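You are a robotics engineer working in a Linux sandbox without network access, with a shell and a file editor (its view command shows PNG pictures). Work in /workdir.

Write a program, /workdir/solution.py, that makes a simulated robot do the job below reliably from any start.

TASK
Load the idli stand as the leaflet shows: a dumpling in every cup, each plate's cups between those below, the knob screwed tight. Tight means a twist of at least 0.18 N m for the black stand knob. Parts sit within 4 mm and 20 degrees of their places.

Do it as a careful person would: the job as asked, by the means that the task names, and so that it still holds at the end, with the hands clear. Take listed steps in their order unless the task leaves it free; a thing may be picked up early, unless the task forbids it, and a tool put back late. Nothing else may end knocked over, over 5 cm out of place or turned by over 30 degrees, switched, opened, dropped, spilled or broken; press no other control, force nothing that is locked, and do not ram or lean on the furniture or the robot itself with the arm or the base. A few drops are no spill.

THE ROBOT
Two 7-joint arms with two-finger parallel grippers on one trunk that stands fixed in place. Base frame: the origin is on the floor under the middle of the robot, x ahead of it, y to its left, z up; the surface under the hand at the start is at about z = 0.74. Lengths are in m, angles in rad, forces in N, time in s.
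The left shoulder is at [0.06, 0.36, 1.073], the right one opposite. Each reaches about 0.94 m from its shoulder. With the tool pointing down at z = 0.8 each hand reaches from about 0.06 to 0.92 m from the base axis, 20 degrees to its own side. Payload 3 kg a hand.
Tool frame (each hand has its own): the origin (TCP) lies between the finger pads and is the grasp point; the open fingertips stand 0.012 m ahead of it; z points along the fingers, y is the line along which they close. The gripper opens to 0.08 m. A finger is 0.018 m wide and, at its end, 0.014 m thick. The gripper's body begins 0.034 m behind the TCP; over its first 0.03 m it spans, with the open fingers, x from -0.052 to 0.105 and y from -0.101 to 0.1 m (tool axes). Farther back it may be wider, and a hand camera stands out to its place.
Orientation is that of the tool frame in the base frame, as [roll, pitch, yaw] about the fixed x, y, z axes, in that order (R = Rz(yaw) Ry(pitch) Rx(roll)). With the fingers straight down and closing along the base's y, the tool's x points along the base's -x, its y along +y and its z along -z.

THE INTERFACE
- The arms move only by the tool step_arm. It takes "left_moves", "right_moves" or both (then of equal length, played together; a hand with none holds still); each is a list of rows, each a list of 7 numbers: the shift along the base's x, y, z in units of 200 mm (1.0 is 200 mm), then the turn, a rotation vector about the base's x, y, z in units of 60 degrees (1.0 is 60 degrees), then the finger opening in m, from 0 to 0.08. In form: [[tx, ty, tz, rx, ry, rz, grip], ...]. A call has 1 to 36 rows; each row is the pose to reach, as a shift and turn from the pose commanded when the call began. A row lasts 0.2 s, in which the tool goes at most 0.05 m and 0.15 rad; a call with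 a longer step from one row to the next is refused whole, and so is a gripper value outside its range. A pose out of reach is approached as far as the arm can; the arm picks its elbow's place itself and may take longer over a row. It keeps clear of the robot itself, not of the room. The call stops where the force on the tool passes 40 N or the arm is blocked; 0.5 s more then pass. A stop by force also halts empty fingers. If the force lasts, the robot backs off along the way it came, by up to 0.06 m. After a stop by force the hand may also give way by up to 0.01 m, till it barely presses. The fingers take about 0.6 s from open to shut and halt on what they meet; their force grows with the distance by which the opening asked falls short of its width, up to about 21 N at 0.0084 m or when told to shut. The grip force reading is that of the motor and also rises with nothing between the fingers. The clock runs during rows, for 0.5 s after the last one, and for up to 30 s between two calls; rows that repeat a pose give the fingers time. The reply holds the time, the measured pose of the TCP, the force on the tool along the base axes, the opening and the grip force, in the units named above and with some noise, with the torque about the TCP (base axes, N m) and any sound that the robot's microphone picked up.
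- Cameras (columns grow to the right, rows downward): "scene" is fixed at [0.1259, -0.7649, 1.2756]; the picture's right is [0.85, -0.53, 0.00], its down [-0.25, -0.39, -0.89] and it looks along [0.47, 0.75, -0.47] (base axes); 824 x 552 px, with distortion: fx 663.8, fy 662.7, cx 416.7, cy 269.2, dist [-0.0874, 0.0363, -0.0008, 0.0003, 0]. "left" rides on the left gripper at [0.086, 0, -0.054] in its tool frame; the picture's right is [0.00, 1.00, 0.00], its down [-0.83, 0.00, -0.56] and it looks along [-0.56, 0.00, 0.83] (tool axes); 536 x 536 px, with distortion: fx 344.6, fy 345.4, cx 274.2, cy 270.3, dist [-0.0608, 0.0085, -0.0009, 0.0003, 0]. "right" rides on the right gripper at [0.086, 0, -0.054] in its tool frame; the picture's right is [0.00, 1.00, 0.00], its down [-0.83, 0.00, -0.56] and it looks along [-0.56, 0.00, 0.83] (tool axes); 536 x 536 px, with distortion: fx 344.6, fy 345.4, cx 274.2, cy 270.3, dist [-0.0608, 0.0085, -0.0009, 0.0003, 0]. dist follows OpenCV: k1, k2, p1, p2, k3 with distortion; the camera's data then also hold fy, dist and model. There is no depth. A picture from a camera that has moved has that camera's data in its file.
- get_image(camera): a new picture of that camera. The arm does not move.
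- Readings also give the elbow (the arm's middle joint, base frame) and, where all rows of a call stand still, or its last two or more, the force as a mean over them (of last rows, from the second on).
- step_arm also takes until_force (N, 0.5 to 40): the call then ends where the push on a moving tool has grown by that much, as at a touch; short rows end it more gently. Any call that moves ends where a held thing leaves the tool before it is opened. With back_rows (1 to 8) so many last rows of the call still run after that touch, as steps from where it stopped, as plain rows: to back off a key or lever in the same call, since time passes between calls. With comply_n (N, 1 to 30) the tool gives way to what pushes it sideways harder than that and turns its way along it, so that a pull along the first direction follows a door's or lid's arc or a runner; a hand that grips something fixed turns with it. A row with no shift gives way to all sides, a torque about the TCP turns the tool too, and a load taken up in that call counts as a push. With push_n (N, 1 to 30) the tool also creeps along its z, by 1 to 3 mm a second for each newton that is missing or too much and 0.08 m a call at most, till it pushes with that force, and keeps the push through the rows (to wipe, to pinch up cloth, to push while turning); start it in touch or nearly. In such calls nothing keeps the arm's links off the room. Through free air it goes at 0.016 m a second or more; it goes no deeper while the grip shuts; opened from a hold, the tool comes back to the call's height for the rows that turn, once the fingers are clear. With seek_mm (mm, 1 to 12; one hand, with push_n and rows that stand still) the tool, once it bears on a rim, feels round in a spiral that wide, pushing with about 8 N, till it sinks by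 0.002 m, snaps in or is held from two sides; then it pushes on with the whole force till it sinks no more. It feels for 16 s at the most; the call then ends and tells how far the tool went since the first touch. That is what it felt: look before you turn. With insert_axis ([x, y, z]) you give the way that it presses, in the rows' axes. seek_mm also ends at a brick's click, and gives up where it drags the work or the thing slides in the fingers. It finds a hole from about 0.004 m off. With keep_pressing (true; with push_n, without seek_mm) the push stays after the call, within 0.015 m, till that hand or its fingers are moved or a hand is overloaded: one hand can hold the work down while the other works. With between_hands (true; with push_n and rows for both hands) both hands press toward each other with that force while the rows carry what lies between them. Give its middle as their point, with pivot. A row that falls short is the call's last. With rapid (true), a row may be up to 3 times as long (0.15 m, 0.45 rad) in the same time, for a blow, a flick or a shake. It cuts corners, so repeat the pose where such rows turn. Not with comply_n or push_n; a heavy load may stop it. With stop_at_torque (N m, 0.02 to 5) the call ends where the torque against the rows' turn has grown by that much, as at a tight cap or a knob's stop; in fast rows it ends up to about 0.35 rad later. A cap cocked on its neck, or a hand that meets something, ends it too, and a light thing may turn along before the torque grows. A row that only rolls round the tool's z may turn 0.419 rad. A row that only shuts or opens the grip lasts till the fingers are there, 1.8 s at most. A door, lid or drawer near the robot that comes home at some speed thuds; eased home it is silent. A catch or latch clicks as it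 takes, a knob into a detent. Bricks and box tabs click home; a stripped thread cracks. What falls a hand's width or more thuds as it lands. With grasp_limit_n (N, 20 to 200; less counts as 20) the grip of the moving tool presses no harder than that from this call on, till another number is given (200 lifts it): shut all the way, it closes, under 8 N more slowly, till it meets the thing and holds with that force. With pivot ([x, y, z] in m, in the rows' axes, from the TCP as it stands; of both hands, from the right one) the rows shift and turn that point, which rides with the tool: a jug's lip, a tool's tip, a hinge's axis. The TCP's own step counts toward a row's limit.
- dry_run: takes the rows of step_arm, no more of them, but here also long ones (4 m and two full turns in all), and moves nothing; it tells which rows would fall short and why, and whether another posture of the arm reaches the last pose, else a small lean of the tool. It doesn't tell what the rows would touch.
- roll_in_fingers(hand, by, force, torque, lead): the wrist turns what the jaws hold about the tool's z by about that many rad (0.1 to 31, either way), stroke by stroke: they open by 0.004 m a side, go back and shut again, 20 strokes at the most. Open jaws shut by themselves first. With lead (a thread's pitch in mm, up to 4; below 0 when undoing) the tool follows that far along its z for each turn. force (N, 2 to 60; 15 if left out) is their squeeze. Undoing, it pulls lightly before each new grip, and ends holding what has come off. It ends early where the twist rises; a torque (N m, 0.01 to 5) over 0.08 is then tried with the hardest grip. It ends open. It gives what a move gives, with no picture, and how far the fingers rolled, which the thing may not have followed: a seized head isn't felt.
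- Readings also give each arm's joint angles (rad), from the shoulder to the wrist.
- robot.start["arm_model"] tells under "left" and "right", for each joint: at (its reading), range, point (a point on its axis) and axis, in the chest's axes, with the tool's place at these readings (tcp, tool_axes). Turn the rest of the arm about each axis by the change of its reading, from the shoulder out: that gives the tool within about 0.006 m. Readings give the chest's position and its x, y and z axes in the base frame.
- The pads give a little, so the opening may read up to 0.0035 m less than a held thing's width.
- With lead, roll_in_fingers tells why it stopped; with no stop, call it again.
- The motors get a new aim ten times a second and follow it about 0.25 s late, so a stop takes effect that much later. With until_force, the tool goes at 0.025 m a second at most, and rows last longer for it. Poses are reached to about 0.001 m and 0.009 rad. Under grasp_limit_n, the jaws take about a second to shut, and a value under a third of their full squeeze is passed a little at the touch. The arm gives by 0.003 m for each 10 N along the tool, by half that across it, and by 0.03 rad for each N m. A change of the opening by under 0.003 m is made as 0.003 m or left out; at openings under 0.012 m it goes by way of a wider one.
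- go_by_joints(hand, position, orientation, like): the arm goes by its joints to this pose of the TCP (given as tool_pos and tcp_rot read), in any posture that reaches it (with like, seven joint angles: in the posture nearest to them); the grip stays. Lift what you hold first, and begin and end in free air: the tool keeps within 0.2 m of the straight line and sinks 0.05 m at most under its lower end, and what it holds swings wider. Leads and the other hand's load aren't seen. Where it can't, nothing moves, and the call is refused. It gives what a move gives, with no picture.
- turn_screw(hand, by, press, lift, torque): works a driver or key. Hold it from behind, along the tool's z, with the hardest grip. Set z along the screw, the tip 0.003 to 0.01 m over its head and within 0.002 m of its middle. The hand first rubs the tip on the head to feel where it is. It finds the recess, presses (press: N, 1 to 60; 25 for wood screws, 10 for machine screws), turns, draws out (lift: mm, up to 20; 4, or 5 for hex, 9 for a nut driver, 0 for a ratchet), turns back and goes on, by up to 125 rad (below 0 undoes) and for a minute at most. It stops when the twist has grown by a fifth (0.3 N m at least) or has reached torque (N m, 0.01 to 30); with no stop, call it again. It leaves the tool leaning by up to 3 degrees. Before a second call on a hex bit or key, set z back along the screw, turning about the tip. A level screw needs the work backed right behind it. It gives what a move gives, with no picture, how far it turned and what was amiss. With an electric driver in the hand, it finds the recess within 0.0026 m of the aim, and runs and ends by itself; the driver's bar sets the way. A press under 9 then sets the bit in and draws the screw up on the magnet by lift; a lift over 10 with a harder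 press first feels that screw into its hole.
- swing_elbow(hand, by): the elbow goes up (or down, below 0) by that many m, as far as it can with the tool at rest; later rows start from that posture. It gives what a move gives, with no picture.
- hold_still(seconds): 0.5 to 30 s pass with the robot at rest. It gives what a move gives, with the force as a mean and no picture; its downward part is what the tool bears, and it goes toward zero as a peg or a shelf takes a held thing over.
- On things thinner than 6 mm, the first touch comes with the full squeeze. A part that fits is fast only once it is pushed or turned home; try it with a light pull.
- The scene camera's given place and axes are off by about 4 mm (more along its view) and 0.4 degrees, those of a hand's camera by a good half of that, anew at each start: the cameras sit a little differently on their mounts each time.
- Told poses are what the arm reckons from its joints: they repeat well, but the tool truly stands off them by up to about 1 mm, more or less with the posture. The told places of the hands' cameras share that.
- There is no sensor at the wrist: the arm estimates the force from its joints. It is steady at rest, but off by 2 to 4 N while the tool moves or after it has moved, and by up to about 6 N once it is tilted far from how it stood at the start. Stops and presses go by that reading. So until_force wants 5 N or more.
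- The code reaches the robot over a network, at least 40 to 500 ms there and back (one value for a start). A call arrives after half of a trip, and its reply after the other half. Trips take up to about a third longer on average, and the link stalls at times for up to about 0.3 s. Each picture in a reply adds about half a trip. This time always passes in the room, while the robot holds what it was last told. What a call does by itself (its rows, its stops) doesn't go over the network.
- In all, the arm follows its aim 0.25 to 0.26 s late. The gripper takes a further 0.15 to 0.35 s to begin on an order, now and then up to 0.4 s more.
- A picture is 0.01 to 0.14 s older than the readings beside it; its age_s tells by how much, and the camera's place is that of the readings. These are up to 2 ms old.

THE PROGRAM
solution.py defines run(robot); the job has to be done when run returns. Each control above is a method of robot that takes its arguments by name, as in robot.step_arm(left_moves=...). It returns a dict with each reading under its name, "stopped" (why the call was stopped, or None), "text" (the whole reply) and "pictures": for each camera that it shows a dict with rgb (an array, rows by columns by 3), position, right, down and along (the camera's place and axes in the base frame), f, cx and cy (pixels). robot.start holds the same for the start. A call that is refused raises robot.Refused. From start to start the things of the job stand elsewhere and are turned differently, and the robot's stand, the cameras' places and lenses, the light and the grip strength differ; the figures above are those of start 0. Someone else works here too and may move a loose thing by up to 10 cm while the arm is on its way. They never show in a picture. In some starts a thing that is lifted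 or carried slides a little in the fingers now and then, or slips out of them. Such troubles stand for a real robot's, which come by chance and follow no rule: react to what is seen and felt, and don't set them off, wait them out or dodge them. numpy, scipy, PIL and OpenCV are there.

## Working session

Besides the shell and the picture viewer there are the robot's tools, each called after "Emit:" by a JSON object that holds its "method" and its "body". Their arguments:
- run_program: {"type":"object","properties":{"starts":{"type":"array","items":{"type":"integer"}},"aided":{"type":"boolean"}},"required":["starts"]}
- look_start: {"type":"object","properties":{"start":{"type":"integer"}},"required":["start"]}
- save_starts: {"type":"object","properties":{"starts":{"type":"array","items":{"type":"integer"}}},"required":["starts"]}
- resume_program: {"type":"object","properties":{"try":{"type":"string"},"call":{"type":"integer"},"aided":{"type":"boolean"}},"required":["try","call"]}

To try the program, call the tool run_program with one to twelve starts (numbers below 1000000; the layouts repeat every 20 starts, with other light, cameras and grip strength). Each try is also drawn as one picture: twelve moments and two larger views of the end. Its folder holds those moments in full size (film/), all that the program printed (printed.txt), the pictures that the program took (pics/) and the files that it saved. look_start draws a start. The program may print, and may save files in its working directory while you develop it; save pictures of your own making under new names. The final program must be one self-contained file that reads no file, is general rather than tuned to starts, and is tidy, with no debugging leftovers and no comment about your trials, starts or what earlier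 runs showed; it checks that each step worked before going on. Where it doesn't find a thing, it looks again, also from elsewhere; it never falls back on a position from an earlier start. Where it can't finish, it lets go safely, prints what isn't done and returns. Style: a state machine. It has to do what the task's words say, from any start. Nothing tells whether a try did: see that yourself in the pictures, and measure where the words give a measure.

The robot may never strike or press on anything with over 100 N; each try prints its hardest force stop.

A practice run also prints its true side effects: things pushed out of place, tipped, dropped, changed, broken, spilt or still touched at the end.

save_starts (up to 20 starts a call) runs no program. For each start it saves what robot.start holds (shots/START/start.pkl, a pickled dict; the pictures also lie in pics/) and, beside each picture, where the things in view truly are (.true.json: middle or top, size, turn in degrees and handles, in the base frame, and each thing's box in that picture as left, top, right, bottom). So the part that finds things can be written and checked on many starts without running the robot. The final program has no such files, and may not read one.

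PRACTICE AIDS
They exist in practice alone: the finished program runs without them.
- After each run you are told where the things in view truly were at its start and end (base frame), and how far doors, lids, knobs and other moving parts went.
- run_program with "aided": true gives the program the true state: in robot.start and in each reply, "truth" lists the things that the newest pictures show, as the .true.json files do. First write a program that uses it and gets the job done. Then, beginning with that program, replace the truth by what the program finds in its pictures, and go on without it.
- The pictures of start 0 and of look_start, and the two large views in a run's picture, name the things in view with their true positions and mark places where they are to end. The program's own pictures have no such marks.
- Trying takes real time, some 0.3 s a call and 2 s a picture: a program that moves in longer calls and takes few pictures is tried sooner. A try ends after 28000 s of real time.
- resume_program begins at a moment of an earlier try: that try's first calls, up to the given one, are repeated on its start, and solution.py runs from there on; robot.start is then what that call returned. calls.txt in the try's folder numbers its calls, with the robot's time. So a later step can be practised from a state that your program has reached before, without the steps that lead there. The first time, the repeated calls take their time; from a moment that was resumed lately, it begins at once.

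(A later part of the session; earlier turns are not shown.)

```bash
cd /workdir; sed -n 1,340p src/e_job.py
```

```text
from d_scene import *

# ---------------------------------------------------------------- The job

HOVER = 0.045  # how far above a grasp the hand takes its close look
ROD_VIEW = 0.115  # how far from the rod a leaning hand sees it past its load
NARROWEST_GRIP, WIDEST_GRIP = 0.0352, 0.0368  # the openings at which the fingers take a dumpling
OVER_TRAY_RIM = 0.0225  # the grip height at which upright fingers clear a tray's rim
MOST_LEAN = deg(58)  # leaning farther, the hand would touch the table
TWIST_STEPS = 30
TWIST_PUSH = 0.66  # the push on the knob, as a share of the fingers' squeeze
MOST_STEPS, MOST_TROUBLES, MOST_FLIPS = 260, 20, 3


def crowding(clearance):
    return np.inf if clearance < 0.001 else max(0.014 - clearance, 0) / 0.003


def is_tight(twists):
    """The moments are noisy, so a short run of them has to lie well over 0.18 N m, a long one a little."""
    runs = ((5, 0.29), (8, 0.25), (16, 0.21))
    return any(len(twists) >= count and np.mean(twists[-count:]) > least for count, least in runs)


def grasp_of(kind, source, yaw, lean):
    """The hand pose that takes a part; the lean counts from the part's own axis."""
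    axis, height = tilt(source).apply(UP), OVER_TRAY_RIM if kind is TOPPLED and not lean else kind.grip_height
    return hand_pose(source[:3] + height * axis, yaw, lean + np.arctan2(axis @ heading(yaw), axis[2]))


def skew(kind, source, yaw, lean):
    """How far the fingers would be from closing square on a part.

    A leaning hand takes a toppled spacer by its sides, an upright one by its ends.
    """
    if kind is TOPPLED:
        return wrap(source[3] + (0 if lean else np.pi / 2) - yaw, np.pi)
    return tilt(source).apply(UP) @ heading(yaw + np.pi / 2)


class Load:
    """A part that an arm is to take, or holds."""

    def __init__(self, kind, arm, source, grasp, lean, end_yaw):
        self.kind, self.arm, self.source, self.grasp = kind, arm, source, grasp
        self.lean, self.end_yaw = lean, end_yaw
        self.local = None
        self.tries = 0

    def pose(self):
        """Where the held part is now, were it set upright about the middle of its outline."""
        lift = self.kind.outline.lift
        point = self.arm.point(self.local + lift * attitude(0, self.lean)[2]) - lift * UP
        return upright(*point, self.source[3] + self.arm.pose[3] - self.grasp[3])


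class Job:
    """The state machine: each state is a method that returns the next one."""

    def __init__(self, robot):
        self.robot = robot
        self.arms = [Arm(robot, "left"), Arm(robot, "right")]
        self.scene = Scene()
        self.uncalibrated = list(self.arms)
        self.load = None
        self.placed = None
        self.askew = None
        self.failed_grasps = []
        self.dumpling_grip = NARROWEST_GRIP
        self.tipping_yaw, self.flips = 0.0, 0
        self.knob_tight = False

    def run(self):
        state, steps, troubles = self.start, 0, 0
        while state:
            steps += 1
            if steps > MOST_STEPS or troubles > MOST_TROUBLES:
                state = self.finish
            try:
                state = state()
            except Exception as trouble:
                print(f"{state.__name__}: {trouble}")
                troubles += 1
                state = None if state == self.finish else self.recover

    # Looking

    def use(self, arm):
        """Gives the table to this arm."""
        if arm is not self.arm or arm.has_drifted():
            self.arm.park()
            self.arm = arm
        if self.scene.stand is not None:
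            self.scene.stand[2] = arm.table

    def look_from(self, pose):
        self.arm.travel(pose)
        return self.arm.look()

    def overviews(self):
        """Pictures from above that cover this arm's side of the table."""
        arm = self.arm
        for x, y in ((0.48, 0.42), (0.63, 0.42), (0.63, 0.12), (0.48, 0.12)):
            yield self.look_from(arm.peer((x, arm.sign * y, arm.table), 0.4, deg(24), arm.sign * deg([0, 15, 30])))

    def sight_stand(self, view):
        """Finds the stand, by its top plate once it has one. Gives that plate's or the stand's pose."""
        scene, table = self.scene, self.arm.table
        if scene.plates:
            guesses = [scene.top_plate(), *view.search(RIM, scene.top_plate()[2], 0.45, 4)]
            fits = (fit_plate(view, guess) for guess in guesses if apart(guess, scene.stand) < 0.125)
            pose = next((fit for fit in fits if is_plate(view, fit) and abs(fit[2] - guesses[0][2]) < 0.007), None)
        else:
            fits = [settle([view], BASE, guess, 0.004) for guess in view.search(FOOT, table, 0.45, 8)]
            fits = [fit for fit in fits if scene.in_bounds(fit) and view.match(BASE, fit)[0] > 0.55]
            pose = max(fits, key=lambda fit: view.match(BASE, fit)[0], default=None)
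        if pose is not None:
            scene.stand = upright(*pose[:2], table)
            if scene.plates:
                scene.top_yaw += wrap(pose[3] - scene.top_yaw, CUP_TURN)
        return pose

    def stand_views(self):
        """Slanted pictures of the stand from its three sides, so that the rod falls between two cups."""
        scene, arm = self.scene, self.arm
        yaws = [yaw for yaw in arm.yaws() if abs(wrap(yaw - scene.top_yaw, CUP_TURN)) > deg(48)]
        while yaws:
            point = np.r_[scene.stand[:2], scene.seat(max(scene.plates - 1, 0)) + PLATE_FACE]
            pose = arm.peer(point, 0.29, deg(8), yaws)
            if np.isfinite(arm.strain(pose)):
                yield self.look_from(pose)
            yaws = [yaw for yaw in yaws if abs(wrap(yaw - pose[3])) > deg(40)]

    def sight_rod(self, view, far):
        """Fits the rod's tip near where the stand is thought to be."""
        poses = lattice(self.scene.stand, x=(far, 0.0004), y=(far, 0.0004))
        scores = (view.match(TIP, poses) + view.match(ROD, poses)) / 2 - (apart(poses, self.scene.stand) / 0.007) ** 2
        return refine([view], ROD, poses[scores.argmax()], [0, 1])

    def sight_load(self, view):
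        """Measures how a plate or spacer has slid and turned in the fingers."""
        load, arm, outline = self.load, self.arm, self.load.kind.outline
        guess, spans, free = load.pose(), dict(x=(0.002, 0.001), y=(0.002, 0.001), z=(0.008, 0.001)), [0, 1, 2]
        if load.kind is PLATES:
            spans["yaw"], free = (deg(16), deg(1)), [0, 1, 2, 3, 4, 5]
        pose = refine([view], outline, best_of([view], outline, lattice(guess - upright(0, 0, 0.004), **spans)), free)
        self.log("load", load.kind.name, (pose - guess)[:3] @ attitude(arm.pose[3], 0) * 1e3, np.degrees(pose - guess)[3:], view.match(outline, pose))
        if view.match(outline, pose)[0] > 0.42:
            load.local = (pose[:3] - arm.pos) @ arm.axes
            load.source[3] += pose[3] - guess[3]

    def shows_dumpling(self, view):
        """Whether a dumpling is seen between the fingers."""
        pose = settle([view], DUMPLING, self.load.pose(), 0.004)
        self.log("held", dumpling_likeness(view, pose), self.arm.gap, self.arm.squeeze, (pose - self.load.pose())[:2] * 1e3)
        return dumpling_likeness(view, pose) > 0.2

    def askew_dumpling(self, view, plate):
        """A cup whose dumpling lies too far off its middle, with that offset, if there is one."""
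        for index, offset in self.scene.offsets_in_cups(view, plate).items():
            if np.linalg.norm(offset) > 0.0036 and len(self.failures_at(self.scene.cup(index))) < 3:
                return index, offset
        return None

    # Planning

    def wanted(self):
        """The kind of part that the leaflet calls for next, if any."""
        scene = self.scene
        if scene.plates == scene.caps:
            return PLATES if scene.plates < PLATE_COUNT else None
        if not all(scene.filled):
            return DUMPLINGS
        return SPACERS if scene.plates < PLATE_COUNT else KNOBS

    def next_task(self):
        return self.approach if self.wanted() else self.finish if self.knob_tight else self.tighten

    def failures_at(self, place):
        return [grasp for grasp in self.failed_grasps if apart(grasp, place) < 0.02]

    def rod_route(self, yaw, lean):
        """The poses from which to see the rod and to go down it."""
        stand = self.scene.stand
        over = hand_pose(stand[:3] + TRAVEL * UP, yaw, lean)
        view = over + np.r_[(ROD_VIEW if lean > deg(20) else 0.04) * heading(yaw), 0, 0]
        return view, over, at_height(over, self.scene.seat(self.scene.caps) + 0.04)

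    def cup_plan(self, cups, best_lean):
        """The cup and the hand pose of the easiest way to set a dumpling into one of these cups."""
        scene, arm, options = self.scene, self.arm, []
        for index in cups:
            cup, balls = scene.cup(index), scene.obstacles()
            balls = balls[(balls[:, 2] > cup[2] + 0.007) & (apart(balls, cup) > 0.001)]
            for pose in (hand_pose(cup[:3] + 0.0265 * UP, yaw, lean) for lean in DUMPLINGS.leans for yaw in arm.yaws()):
                cost = arm.strain(pose, at_height(pose, arm.table + TRAVEL)) + ((pose[4] - best_lean) / deg(20)) ** 2
                if np.isfinite(cost):
                    options.append((cost + crowding(scene.clearance(arm, pose, 0.048, balls)), index, pose))
        cost, index, pose = min(options, key=lambda option: option[0], default=(np.inf, None, None))
        self.log("plan", cost)
        if not np.isfinite(cost):
            raise Trouble("no cup can be reached")
        return index, pose

    def grasp_plan(self, kind, arm, source):
        """The cost and the plan of the easiest way for an arm to bring a part to the rod."""
        scene, balls, options = self.scene, self.scene.obstacles(skip=source), []
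        for rank, lean in enumerate(kind.leans):
            at_rod = {}
            if kind in (SPACERS, KNOBS):
                at_rod = {yaw: arm.strain(*self.rod_route(yaw, lean)) for yaw in arm.yaws()}
            for yaw in arm.yaws():
                grasp = grasp_of(kind, source, yaw, lean)
                if abs(skew(kind, source, yaw, lean)) > deg(3) or grasp[4] > MOST_LEAN:
                    continue
                cost = arm.strain(grasp, at_height(grasp, arm.table + TRAVEL))
                if not np.isfinite(cost):
                    continue
                cost += crowding(scene.clearance(arm, grasp, kind.opening, balls))
                cost += 3 * sum(abs(wrap(yaw - failed[3], np.pi)) < deg(42) for failed in self.failures_at(source))
                if kind is TOPPLED:
                    cost += abs(wrap(yaw - self.tipping_yaw))
                if kind is PLATES:
                    turn = wrap(scene.next_yaw() - source[3], CUP_TURN)
                    ends = [yaw + turn + n * CUP_TURN for n in (-1, 0, 1)]
                    ends = {end: arm.strain(*self.rod_route(end, lean)) for end in ends}
                else:
                    ends = at_rod or {yaw: 0.0}
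                end = min(ends, key=lambda end: ends[end] + 0.15 * abs(end - yaw))
                cost += ends[end] + 0.15 * abs(end - yaw) + (0.3 * rank if kind is DUMPLINGS else 3.5 * bool(rank))
                options.append((cost, Load(kind, arm, source, grasp, lean, end)))
        return min(options, key=lambda option: option[0], default=(np.inf, None))

    def choose(self, wanted):
        """The part to take next: fallen ones come first, and those near the stand before the stack hems them in."""
        scene = self.scene

        def side(pose):
            return self.arms[0 if pose[1] > scene.stand[1] else 1]

        def order(part):
            kind, pose = part
            distance = apart(pose, scene.stand)
            urgent = is_propped(pose) if kind is PLATES else kind is TOPPLED or distance < HEMMED_IN
            strayed = kind is DUMPLINGS and pose[2] < self.arm.table + TRAY / 2
            return not urgent, strayed and not urgent, distance + 0.02 * (side(pose) is not self.arm)

        kinds, options = (SPACERS, TOPPLED) if wanted is SPACERS else (wanted,), []
        for kind, pose in sorted(((kind, pose) for kind in kinds for pose in scene.loose[kind]), key=order):
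            arms = self.arms if abs(pose[1] - scene.stand[1]) < 0.15 or is_propped(pose) else [side(pose)]
            plans = {arm: self.grasp_plan(kind, arm, pose) for arm in arms}
            options.append(plans[min(arms, key=lambda arm: plans[arm][0] + 0.5 * (arm is not self.arm))])
            if options[-1][0] < (3 if order((kind, pose))[0] else 15):
                return options[-1][1]
        cost, load = min(options, key=lambda option: option[0], default=(np.inf, None))
        if not np.isfinite(cost):
            raise Trouble(f"no {wanted.name} is seen where it can be gripped")
        return load

    # States

    def start(self):
        self.arms[1].park()
        return self.calibrate

    def calibrate(self):
        """Finds how an arm's camera sits, and the table's height, from views of a plate."""
        self.use(self.uncalibrated[0])
        arm = self.arm
        plates = next(filter(None, (find_plates(view, arm.table + TRAY) for view in self.overviews())), None)
        if not plates:
            raise Trouble("no plate is seen")
        plate = min(plates, key=lambda pose: apart(pose, arm.shoulder))
        views, poses = [], []
        for distance, yaw, lean in ((0.28, 0, 34), (0.19, 50, 34), (0.19, -90, 34), (0.19, -20, 34), (0.2, -20, 5)):
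            arm.move(arm.peer(plate[:3] + PLATE_FACE * UP, distance, deg(lean), [arm.sign * deg(yaw)]))
            views.append(arm.look())
            plate = min(find_plates(views[-1], plate[2]), key=lambda pose: apart(pose, plate), default=None)
            if plate is None:
                raise Trouble("the plate is no longer in sight")
            poses.append(plate)
        mount, plate, agreed = fit_mount(views, poses)
        self.log("calib", arm.side, mount * 1e3, plate[2], agreed)
        if not agreed:
            raise Trouble("the views of the plate disagree")
        arm.mount, arm.table = mount, plate[2] - TRAY
        self.uncalibrated.pop(0)
        return self.calibrate if self.uncalibrated else self.survey

    def survey(self):
        """Maps the whole table."""
        scene, views = self.scene, {}
        for arm in sorted(self.arms, key=lambda arm: arm is not self.arm):
            self.use(arm)
            views.update({view: arm.table for view in self.overviews()})
        if all(self.sight_stand(view) is None for view in views):
            raise Trouble("the stand is not seen")
        scene.trays = find_trays(views, self.arm.table)
        for view, table in views.items():
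            scene.note(view, table)
        if scene.back is None:
            scene.set_back()
        self.log("survey", {k.name: len(v) for k, v in scene.loose.items()}, scene.stand[:3], scene.back)
        return self.inspect

    def inspect(self):
        """Checks on the stand itself what has been done; where it is not as expected, all its views decide."""
        scene, expected, readings = self.scene, self.scene.top_load(), []
        placed, self.placed = self.placed, None
        for view in self.stand_views():
            plate = self.sight_stand(view)
            if plate is None:
                continue
            scene.note(view, self.arm.table)
            if not scene.plates:
                return self.approach
            if placed is PLATES and scene.plates > 1 and abs(scene.stagger_error()) > deg(7):
                return self.turn_plate
            readings.append(scene.read_top(view))
            self.log("inspect", placed and placed.name, *self.dev_top(view, plate))
            if readings[-1] == expected:
                self.askew = self.askew_dumpling(view, plate) if placed is DUMPLINGS else None
                return self.straighten if self.askew else self.next_task()
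        if readings:
            *scene.filled, capped = (np.mean(readings, 0) + 0.01 * np.array(expected) > 0.5).tolist()
            scene.caps = scene.plates - 1 + capped
            return self.next_task() if scene.top_load() == expected else self.survey
        if placed is PLATES:
            scene.plates -= 1
            scene.filled = [scene.plates > 0] * 3
        raise Trouble("the stand is not as expected")

    def approach(self):
        """Goes over the next part and looks at it again from close by."""
        scene, self.load = self.scene, self.choose(self.wanted())
        load, arm, kind = self.load, self.load.arm, self.load.kind
        self.use(arm)
        arm.opening, count = kind.opening, len(scene.loose[kind])
        view = self.look_from(at_height(load.grasp, load.grasp[2] + HOVER))
```

```bash
cd /workdir; sed -n 341,660p src/e_job.py; cat src/dev.py
```

```text
        scene.note(view, arm.table)
        seen, yaw = scene.nearest(kind, load.source, 0.008), load.grasp[3]
        self.log("approach", kind.name, arm.side, load.source[:4], np.degrees(load.source[4:]), np.degrees(load.grasp[3:]), np.degrees(load.end_yaw), None if seen is None else (seen - load.source) * 1e3)
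        if seen is None and len(scene.loose[kind]) >= count:
            return self.approach
        if seen is None or (seen is load.source and not kind.is_there(view, seen)):
            scene.forget(kind, load.source)
            raise Trouble(f"the {kind.name} is not where it was")
        if kind is TOPPLED:
            yaw += skew(kind, seen, yaw, load.lean)
        load.source, load.grasp = seen, grasp_of(kind, seen, yaw, load.lean)
        room = scene.clearance(arm, load.grasp, kind.opening, scene.obstacles(skip=seen))
        return self.grip if room > 0.001 and abs(skew(kind, seen, yaw, load.lean)) < deg(4.5) else self.approach

    def reach(self, pose, kind):
        """Lowers the open fingers round a part on the rod, unless the stand is seen to have moved."""
        arm, before = self.arm, self.scene.stand
        arm.opening = kind.opening
        self.sight_stand(self.look_from(at_height(pose, arm.table + TRAVEL)))
        self.log("reach", self.scene.stand is not before, (self.scene.stand - before)[:2] * 1e3)
        if apart(self.scene.stand, before) > 0.006:
            raise Trouble("the stand has moved")
        if not arm.feel_down(pose):
            raise Trouble(f"the fingers met something on the way down to the {kind.name}")

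    def close_on(self, kind):
        arm = self.arm
        arm.close_firmly()
        self.log("grip", kind.name, arm.gap, arm.opening, arm.squeeze, arm.pos * 1e3)
        if not kind.width - 0.0045 < arm.gap < kind.width + 0.002:
            raise Trouble(f"the fingers did not close on the {kind.name}")

    def grip(self):
        """Takes the part and lifts it; a dumpling that sits too tight is tried again, wider and from another side."""
        load, arm, kind = self.load, self.arm, self.load.kind
        arm.move(at_height(load.grasp, load.grasp[2] + 0.028))
        if kind is DUMPLINGS:
            if not arm.wedge_onto(load.grasp, self.dumpling_grip, 9 if self.failures_at(load.source) else 8):
                self.log("wedge refused", self.dumpling_grip)
                self.failed_grasps.append(load.grasp)
                self.dumpling_grip = min(self.dumpling_grip + 0.0004, WIDEST_GRIP)
                self.let_go()
                return self.approach
        elif arm.feel_down(load.grasp):
            self.close_on(kind)
        else:
            raise Trouble(f"the fingers met something on the way down to the {kind.name}")
        self.log("grip" if kind is DUMPLINGS else "down", kind.name, arm.gap, arm.opening, arm.squeeze, arm.lift, (arm.pos - load.grasp[:3]) * 1e3)
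        load.local = (load.source[:3] - arm.pos) @ arm.axes * (1, 0, 1)
        self.scene.forget(kind, load.source)
        arm.rise()
        if is_propped(load.source):
            arm.move(np.r_[arm.pose[:4], load.lean])
        return self.delivery()

    def delivery(self):
        """The state that deals with the held part."""
        return {DUMPLINGS: self.fill_cup, TOPPLED: self.tip_spacer}.get(self.load.kind, self.sight)

    def tip_spacer(self):
        """Tips a spacer on a free spot, where it falls a quarter turn over, always the same way round.

        One that the hand holds from straight above is only set down there, so that it can be gripped aslant.
        """
        load, arm, scene = self.load, self.arm, self.scene
        spots = sorted(scene.free_spots(load.source), key=lambda spot: apart(spot, load.source))[:12]
        balls, (turn, lean) = scene.obstacles(), (0.0, deg(-25)) if load.lean else (arm.sign * np.pi / 2, 0.0)
        plans = [(grasp_of(TOPPLED, spot, yaw + turn, lean), grasp_of(TOPPLED, spot, yaw, TOPPLED.leans[0]))
                 for spot in spots for yaw in arm.yaws()[::3]]
        costs = [sum(arm.strain(pose, at_height(pose, arm.table + TRAVEL))
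                     + crowding(scene.clearance(arm, pose, TOPPLED.opening, balls)) for pose in plan) for plan in plans]
        if not np.isfinite(min(costs, default=np.inf)):
            raise Trouble("there is no room to tip the spacer")
        pose, next_grasp = plans[np.argmin(costs)]
        self.tipping_yaw = next_grasp[3]
        self.log("standup", pose[:3], np.degrees(pose[3:]), min(costs))
        arm.travel(at_height(pose, pose[2] + 0.02))
        arm.feel_down(pose)
        self.log("down", (arm.pos - pose[:3]) * 1e3, arm.lift, arm.gap)
        self.let_go()
        return self.survey

    def fill_cup(self):
        """Takes the dumpling down to just above the floor of a free cup."""
        load, arm, scene = self.load, self.arm, self.scene
        index, pose = self.cup_plan(np.flatnonzero(np.logical_not(scene.filled)), load.lean)
        view = self.look_from(at_height(pose, arm.table + TRAVEL))
        if not self.shows_dumpling(view):
            self.dumpling_grip = NARROWEST_GRIP
            raise Trouble("the dumpling is not in the fingers")
        view.hide(view.rim_of(DUMPLING, load.pose()))
        before = scene.cup(index)
        if self.sight_stand(view) is None:
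            raise Trouble("the top plate is not seen")
        self.log("cup", index, 0, np.degrees(pose[3:]), (scene.cup(index) - before)[:3] * 1e3)
        if apart(scene.cup(index), before) > 0.004:
            return self.fill_cup
        pose[:2] = (scene.cup(index)[:3] - attitude(*pose[3:]) @ load.local)[:2]
        arm.move(at_height(pose, arm.pose[2]), at_height(pose, pose[2] + 0.02))
        if not arm.feel_down(pose) and arm.pos[2] > pose[2] + 0.008:
            raise Trouble("the hand met something over the cup")
        self.centre_over(index)
        scene.filled[index] = True
        return self.release

    def centre_over(self, index):
        """Brings the held dumpling over the very middle of a cup, going by a picture of both from close by."""
        load, arm, scene = self.load, self.arm, self.scene
        view, along = arm.look(), heading(arm.pose[3])
        foot = load.local + np.clip(dumpling_offset(view, load.pose()) @ along, -0.003, 0.003) * along @ arm.axes
        view.hide(view.rim_of(DUMPLING, load.pose()))
        if scene.refit_top(view):
            self.log("centre", (foot - load.local) * 1e3, (scene.cup(index)[:3] - arm.point(foot))[:2] * 1e3)
            for _ in range(3):
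                if apart(arm.point(foot), scene.cup(index)) > 0.0007:
                    arm.move(at_height(arm.steer(foot, scene.cup(index)[:3]), arm.pose[2]))

    def straighten(self):
        """Takes a dumpling that lies off the middle of its cup by its top, and sets it right."""
        arm, (index, offset) = self.arm, self.askew
        pose = self.cup_plan([index], DUMPLINGS.leans[0])[1]
        grasp = pose + np.r_[offset, 0, 0]
        self.failed_grasps.append(grasp)
        arm.opening = DUMPLINGS.opening
        arm.travel(at_height(grasp, grasp[2] + 0.024))
        arm.wedge_onto(grasp, NARROWEST_GRIP, 6)
        self.log("straighten", index, offset * 1e3, np.degrees(pose[3:]))
        height = arm.pose[2] + 0.003
        arm.move(at_height(grasp, height), at_height(pose, height))
        self.let_go()
        self.placed = DUMPLINGS
        return self.inspect

    def sight(self):
        """Looks at the rod past the held part."""
        load, scene = self.load, self.scene
        view = self.look_from(self.rod_route(load.end_yaw, load.lean)[0])
        if load.kind is not KNOBS:
            self.sight_load(view)
        if load.kind is SPACERS and self.flips < MOST_FLIPS and is_upside_down(view, load.pose()):
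            self.flips += 1
            return self.tip_spacer
        if load.kind is PLATES:
            view.hide(load.pose()[:3] + arc(PLATE_RADIUS + 0.002, PLATE_FACE, 48)[:, :3])
        before = scene.stand
        plate_seen = scene.plates > 0 and self.sight_stand(view) is not None
        if apart(scene.stand, before) > 0.01:
            return self.sight
        rod = self.sight_rod(view, 0.002 if plate_seen else 0.005)
        self.log("rod", plate_seen, (scene.stand - before)[:2] * 1e3, (rod - scene.stand)[:2] * 1e3, view.match(TIP, rod), view.match(SHAFT, rod))
        if not (plate_seen or scene.glimpses_top(view) or max(view.match(TIP, rod), view.match(SHAFT, rod)) > 0.48):
            raise Trouble("the rod is not seen")
        if load.kind is PLATES:
            load.end_yaw += wrap(scene.next_yaw() - load.pose()[3], CUP_TURN)
        scene.stand = rod
        return self.screw_on if load.kind is KNOBS else self.thread

    def poke(self, mouth, aim):
        """Lowers a bore's mouth onto a point; tells how far it sank below that."""
        arm = self.arm
        for height in (0.007, 0.003):
            arm.move(arm.steer(mouth, aim + height * UP))
        arm.feel_down(arm.steer(mouth, aim - 0.01 * UP))
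        self.log("poke", (arm.point(mouth) - aim) * 1e3, arm.reply[arm.side + "_contact_force"])
        return aim[2] - arm.point(mouth)[2]

    def find_rod(self, mouth, depth):
        """Feels for the rod's tip with a bore, until that sinks by depth or clearly deeper than beside the rod."""
        load, arm = self.load, self.arm
        tip = self.scene.stand[:3] + ROD_TOP * UP
        arm.move(hand_pose(np.r_[tip[:2], arm.point(mouth)[2]], load.end_yaw, load.lean, mouth))
        aims, felt = [tip, *(tip + 0.002 * heading(deg(np.arange(0, 360, 60))))], []
        for _ in range(len(aims)):
            aim = aims.pop(0)
            sunk = self.poke(mouth, aim)
            if sunk > depth or any(sunk > other + 0.003 for other, _ in felt):
                return
            aims = [place for other, place in felt if other > sunk + 0.003][-1:] + aims
            felt.append((sunk, aim))
            arm.move(at_height(arm.pose, arm.pose[2] + 0.006))
        raise Trouble(f"the {load.kind.name} does not go onto the rod")

    def thread(self):
        """Slips a plate or spacer over the rod and takes it down as far as the hand can go."""
        load, arm, scene = self.load, self.arm, self.scene
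        lean = load.lean
        self.find_rod(load.local + (HUB_FOOT if load.kind is PLATES else 0.0) * attitude(0, lean)[2], 0.006)
        seat = scene.seat(scene.plates) if load.kind is PLATES else scene.cap()[2]
        lowest = scene.stand[2] + ROD_TOP - (0.093 if lean > deg(20) else 0.03)
        pose = at_height(arm.pose, max(arm.pose[2] + seat + 0.0015 - load.pose()[2], lowest))
        arm.feel_down(pose)
        self.log("down", (arm.pos - pose[:3]) * 1e3, arm.reply["stopped"], arm.reply[arm.side + "_contact_force"])
        if load.kind is PLATES:
            scene.due_yaw, scene.top_yaw = scene.next_yaw(), load.pose()[3]
            scene.plates, scene.filled = scene.plates + 1, [False] * 3
        else:
            scene.caps += 1
        return self.release

    def let_go(self):
        """Opens the fingers, if they are closed, and takes the hand straight up."""
        arm = self.arm
        arm.loosen()
        self.load = None
        arm.rise()
        arm.opening = 0.08

    def release(self):
        self.placed = self.load.kind
        self.let_go()
        return self.inspect

    def turn_plate(self):
        """Turns the top plate by its hub until its cups lie between those below."""
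        arm, scene = self.arm, self.scene
        plate, turn = scene.top_plate(), (0, 0, 0, scene.stagger_error(), 0)
        poses = [hand_pose(plate[:3] + PLATES.grip_height * UP, yaw, PLATES.leans[0]) for yaw in arm.yaws()]
        start = min(poses, key=lambda pose: arm.strain(pose, pose - turn, at_height(pose, arm.table + TRAVEL)))
        self.reach(start, PLATES)
        self.close_on(PLATES)
        self.sight_stand(arm.look())
        self.log("turn", np.degrees(turn[3]), np.degrees(scene.stagger_error()))
        arm.move(arm.pose - (0, 0, 0, scene.stagger_error(), 0))
        self.let_go()
        self.placed = PLATES
        return self.inspect

    def screw_on(self):
        """Sets the knob on the rod and spins it down to the top plate."""
        self.find_rod(self.load.local, 0.0015)
        self.load, self.scene.caps = None, PLATE_COUNT
        self.arm.run_down(self.scene.cap()[2] + 0.0315)
        self.log("rolled", self.arm.pos * 1e3, self.arm.reply["stopped"])
        return self.inspect

    def grip_knob(self):
        """Closes on the knob on the rod; gives the moment felt in a turn with the fingers still open."""
        arm, point = self.arm, self.scene.cap()[:3] + 0.029 * UP
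        poses = [hand_pose(point, yaw, 0.0) for yaw in arm.yaws()]
        start = min(poses, key=lambda pose: arm.strain(pose, pose - (0, 0, 0, TWIST_STEPS * TWIST_STEP, 0)))
        self.reach(start, KNOBS)
        idle = [arm.twist() for _ in range(TWIST_STEPS)]
        self.log("idle", arm.side, np.degrees(start[3]), np.mean(idle), np.std(idle), np.array(idle))
        arm.move(start)
        self.close_on(KNOBS)
        return np.mean(idle)

    def tighten(self):
        """Turns the knob tight, pressing down so that the stand does not turn along."""
        arm, twists = self.arm, []
        idle = self.grip_knob()
        push, lowest = TWIST_PUSH * min(arm.squeeze, 24), arm.pos[2] - 0.0045
        arm.play([arm.pose] * 10, push_n=push)
        while not is_tight(twists) and len(twists) < TWIST_STEPS and arm.pos[2] > lowest:
            twists.append(arm.twist(push_n=push) - idle)
            self.log("twist", twists[-1], np.mean(twists[-8:]), arm.pos[2] * 1e3, arm.lift, arm.gap)
        arm.move(at_height(arm.pose, arm.pose[2] + GIVE * push))
        arm.loosen()
        arm.aim = arm.pos, arm.axes
        self.log("eased", arm.pos[2] * 1e3, arm.lift)
        self.knob_tight = is_tight(twists)
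        if self.knob_tight:
            return self.inspect
        if np.mean(twists[-12:]) < 0.08:
            arm.run_down(self.scene.cap()[2] + 0.0315)
        raise Trouble("the knob is not tight yet")

    def put_back(self):
        """Sets the held part down where it came from."""
        arm, grasp = self.arm, self.load.grasp
        arm.travel(at_height(grasp, grasp[2] + HOVER))
        arm.feel_down(grasp)
        self.let_go()
        return self.survey

    def holds(self):
        """Whether a part is in the fingers."""
        load, arm = self.load, self.arm
        if load is None or load.local is None:
            return False
        arm.set_fingers(arm.opening, 2)
        return self.shows_dumpling(arm.look()) if load.kind is DUMPLINGS else arm.gap > load.kind.width / 2

    def recover(self):
        """Gets clear, then tries again with a held part or else looks over the table anew."""
        load, arm = self.load, self.arm
        if load:
            self.failed_grasps.append(load.grasp)
        if self.holds():
            self.use(arm)
            load.tries += 1
            return self.put_back if load.tries > 2 else self.delivery()
        self.let_go()
        return self.calibrate if self.uncalibrated else self.survey

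    def finish(self):
        """Tells what is not done, sets down what is held and takes the hands away."""
        scene = self.scene
        if self.wanted() or not self.knob_tight:
            dumplings, spacers = 3 * max(scene.plates - 1, 0) + sum(scene.filled), min(scene.caps, PLATE_COUNT - 1)
            print(f"Not done: the stand holds {scene.plates} of {PLATE_COUNT} plates, {dumplings} of "
                  f"{3 * PLATE_COUNT} dumplings and {spacers} of {PLATE_COUNT - 1} spacers; "
                  f"the knob is {'tight' if self.knob_tight else 'not tight'}.")
        if self.holds():
            self.put_back()
        self.let_go()
        self.arm.park()


def run(robot):
    Job(robot).run()


import pickle, time, traceback, base64, zlib
LOG=[]; VIEWS=[]; CALLS=[0]; STATE=['']; SNAPS={}
def fmt(x):
    if isinstance(x,np.ndarray): return '['+' '.join(f'{v:.3g}' if abs(v)>=0.01 else '0' for v in x.ravel())+']'
    if isinstance(x,(float,np.floating)): return f'{x:.4g}'
    return str(x)
def _log(self,*a): LOG.append(f'{CALLS[0]:4d} '+' '.join(fmt(x) for x in a))
Job.log=_log
def dev_top(self,view,plate):
    s=self.scene; p=fit_plate(view,s.top_plate()); B=[settle([view],DUMPLING,s.cup(i),0.004) for i in range(3)]
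    hub=lattice(s.top_plate()+upright(0,0,HUB_TOP),x=(0.001,0.0005),y=(0.001,0.0005))
    return 'dz',(p[2]-s.top_plate()[2])*1e3,'yaw',np.degrees(s.top_yaw),'at',s.stand[:2]*1e3,view.match(PLATE,p),np.array([dumpling_likeness(view,b) for b in B]),'off',np.array([np.linalg.norm(s.offsets_in_cups(view,plate).get(i,0))*1e3 for i in range(3)]),'collar',view.match(COLLAR,hub).max(),'knob',view.match(KNOB,lattice(s.cap(),x=(0.002,0.001),y=(0.002,0.001),z=(0.006,0.001)),slack=1).max(),''.join('01'[int(x)] for x in s.top_load())
Job.dev_top=dev_top
class Spy:
    def __init__(s,robot): s.r=robot; s.start=robot.start; s.Refused=robot.Refused
    def __getattr__(s,n):
        def call(**k):
            r=getattr(s.r,n)(**k); CALLS[0]+=1
            t=r.get('text','')
            if r.get('stopped') or 'heard' in t or 'out of reach' in t or n=='go_by_joints': LOG.append(f"{CALLS[0]:4d}   ! {STATE[0]} {n} {r.get('stopped')} {[l for l in t.splitlines() if 'heard' in l or 'out of reach' in l]} {[(r[h+'_contact_force'],r[h+'_finger_gap'],r[h+'_gripper_force'],r[h+'_tool_pos'][2]) for h in ('left','right') if h+'_moves' in k]}".replace("the commanded pose now lies on the row's line, as far along as the tool got",'').replace('the force on the tool ',''))
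            return r
        return call
_look=Arm.look
def look(self):
    v=_look(self)
    VIEWS.append(dict(call=CALLS[0],state=STATE[0],side=self.side,pic={k:x for k,x in v.picture.items() if k!='rgb'},pos=self.pos,rot=self.axes,gap=self.gap,mount=self.mount,table=self.table,scene=snap(JOB[0])))
    return v
Arm.look=look
JOB=[None]
def snap(j):
    s=dict(j.scene.__dict__); s['loose']={k.name:list(v) for k,v in s['loose'].items()}; s['filled']=list(s['filled'])
    l=None if j.load is None else {**j.load.__dict__,'kind':j.load.kind.name,'arm':j.load.arm.side}
    return pickle.loads(pickle.dumps(dict(scene=s,load=l,arm=j.arm.side,placed=j.placed and j.placed.name,arms=[dict(mount=a.mount,table=a.table,opening=a.opening,gripping=a.gripping,shoulder=a.shoulder,aim=a.aim) for a in j.arms])))
def traced(name):
    f=getattr(Job,name)
    def g(self):
        if name in('approach',): LOG.append(f'{CALLS[0]:4d} q {self.arm.side} {fmt(self.arm.joints)}')
        STATE[0]=name; SNAPS[CALLS[0],name]=snap(self)
        try: return f(self)
        except Trouble as t: LOG.append(f'{CALLS[0]:4d} TROUBLE {name}: {t}'); raise
        except Exception: LOG.append('TROUBLE '+traceback.format_exc()); raise
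    g.__name__=name; setattr(Job,name,g)
def restore(robot,blob,calls):
    d=pickle.loads(zlib.decompress(base64.b64decode(blob))); K={k.name:k for k in KINDS}
    robot.start.setdefault('chest position',[0,0,1.073]); robot.start.setdefault('arm_model',{s:{'point':[[0.06,y,0]]} for s,y in(('left',.36),('right',-.36))})
    j=Job(robot); A={a.side:a for a in j.arms}
    for a,x in zip(j.arms,d['arms']): a.__dict__.update(x)
    j.scene.__dict__.update({{'spacers':'caps'}.get(k,k):v for k,v in d['scene'].items()}); j.scene.loose={k:d['scene']['loose'].get(k.name,[]) for k in KINDS}
    j.arm=A[d['arm']]; j.placed=K.get(d['placed']); j.uncalibrated=[]
    if d['load']:
        l=d['load']; j.load=Load(K[l['kind']],A[l['arm']],l['source'],l['grasp'],l.get('lean',l['grasp'][4]),l['end_yaw']); j.load.__dict__.update({k:v for k,v in l.items() if k not in('kind','arm')})
    CALLS[0]=calls
    return j
RESUME=None
def run(robot):
    import inspect
    src={n for n,f in vars(Job).items() if inspect.isfunction(f) and f.__code__.co_argcount==1 and n not in('log','run','wanted','overviews','delivery','stand_views','let_go','holds','grip_knob','failures_at','__init__','next_task') and not n.startswith('is_')}
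    for n in src: traced(n)
    spy=Spy(robot); t0=time.process_time()
    try:
        if RESUME:
            JOB[0]=j=restore(spy,RESUME[0],RESUME[1]); j.start=getattr(j,RESUME[2])
            if RESUME[2]=='exp': j.run=j.exp
        else: JOB[0]=j=Job(spy)
        j.run()
    except Exception: LOG.append(traceback.format_exc()); print(traceback.format_exc()[-600:])
    open('log.txt','w').write('\n'.join(LOG)+f'\ncpu {time.process_time()-t0:.0f}\n'); pickle.dump(dict(views=VIEWS,snaps=SNAPS),open('dev.pkl','wb'))
```

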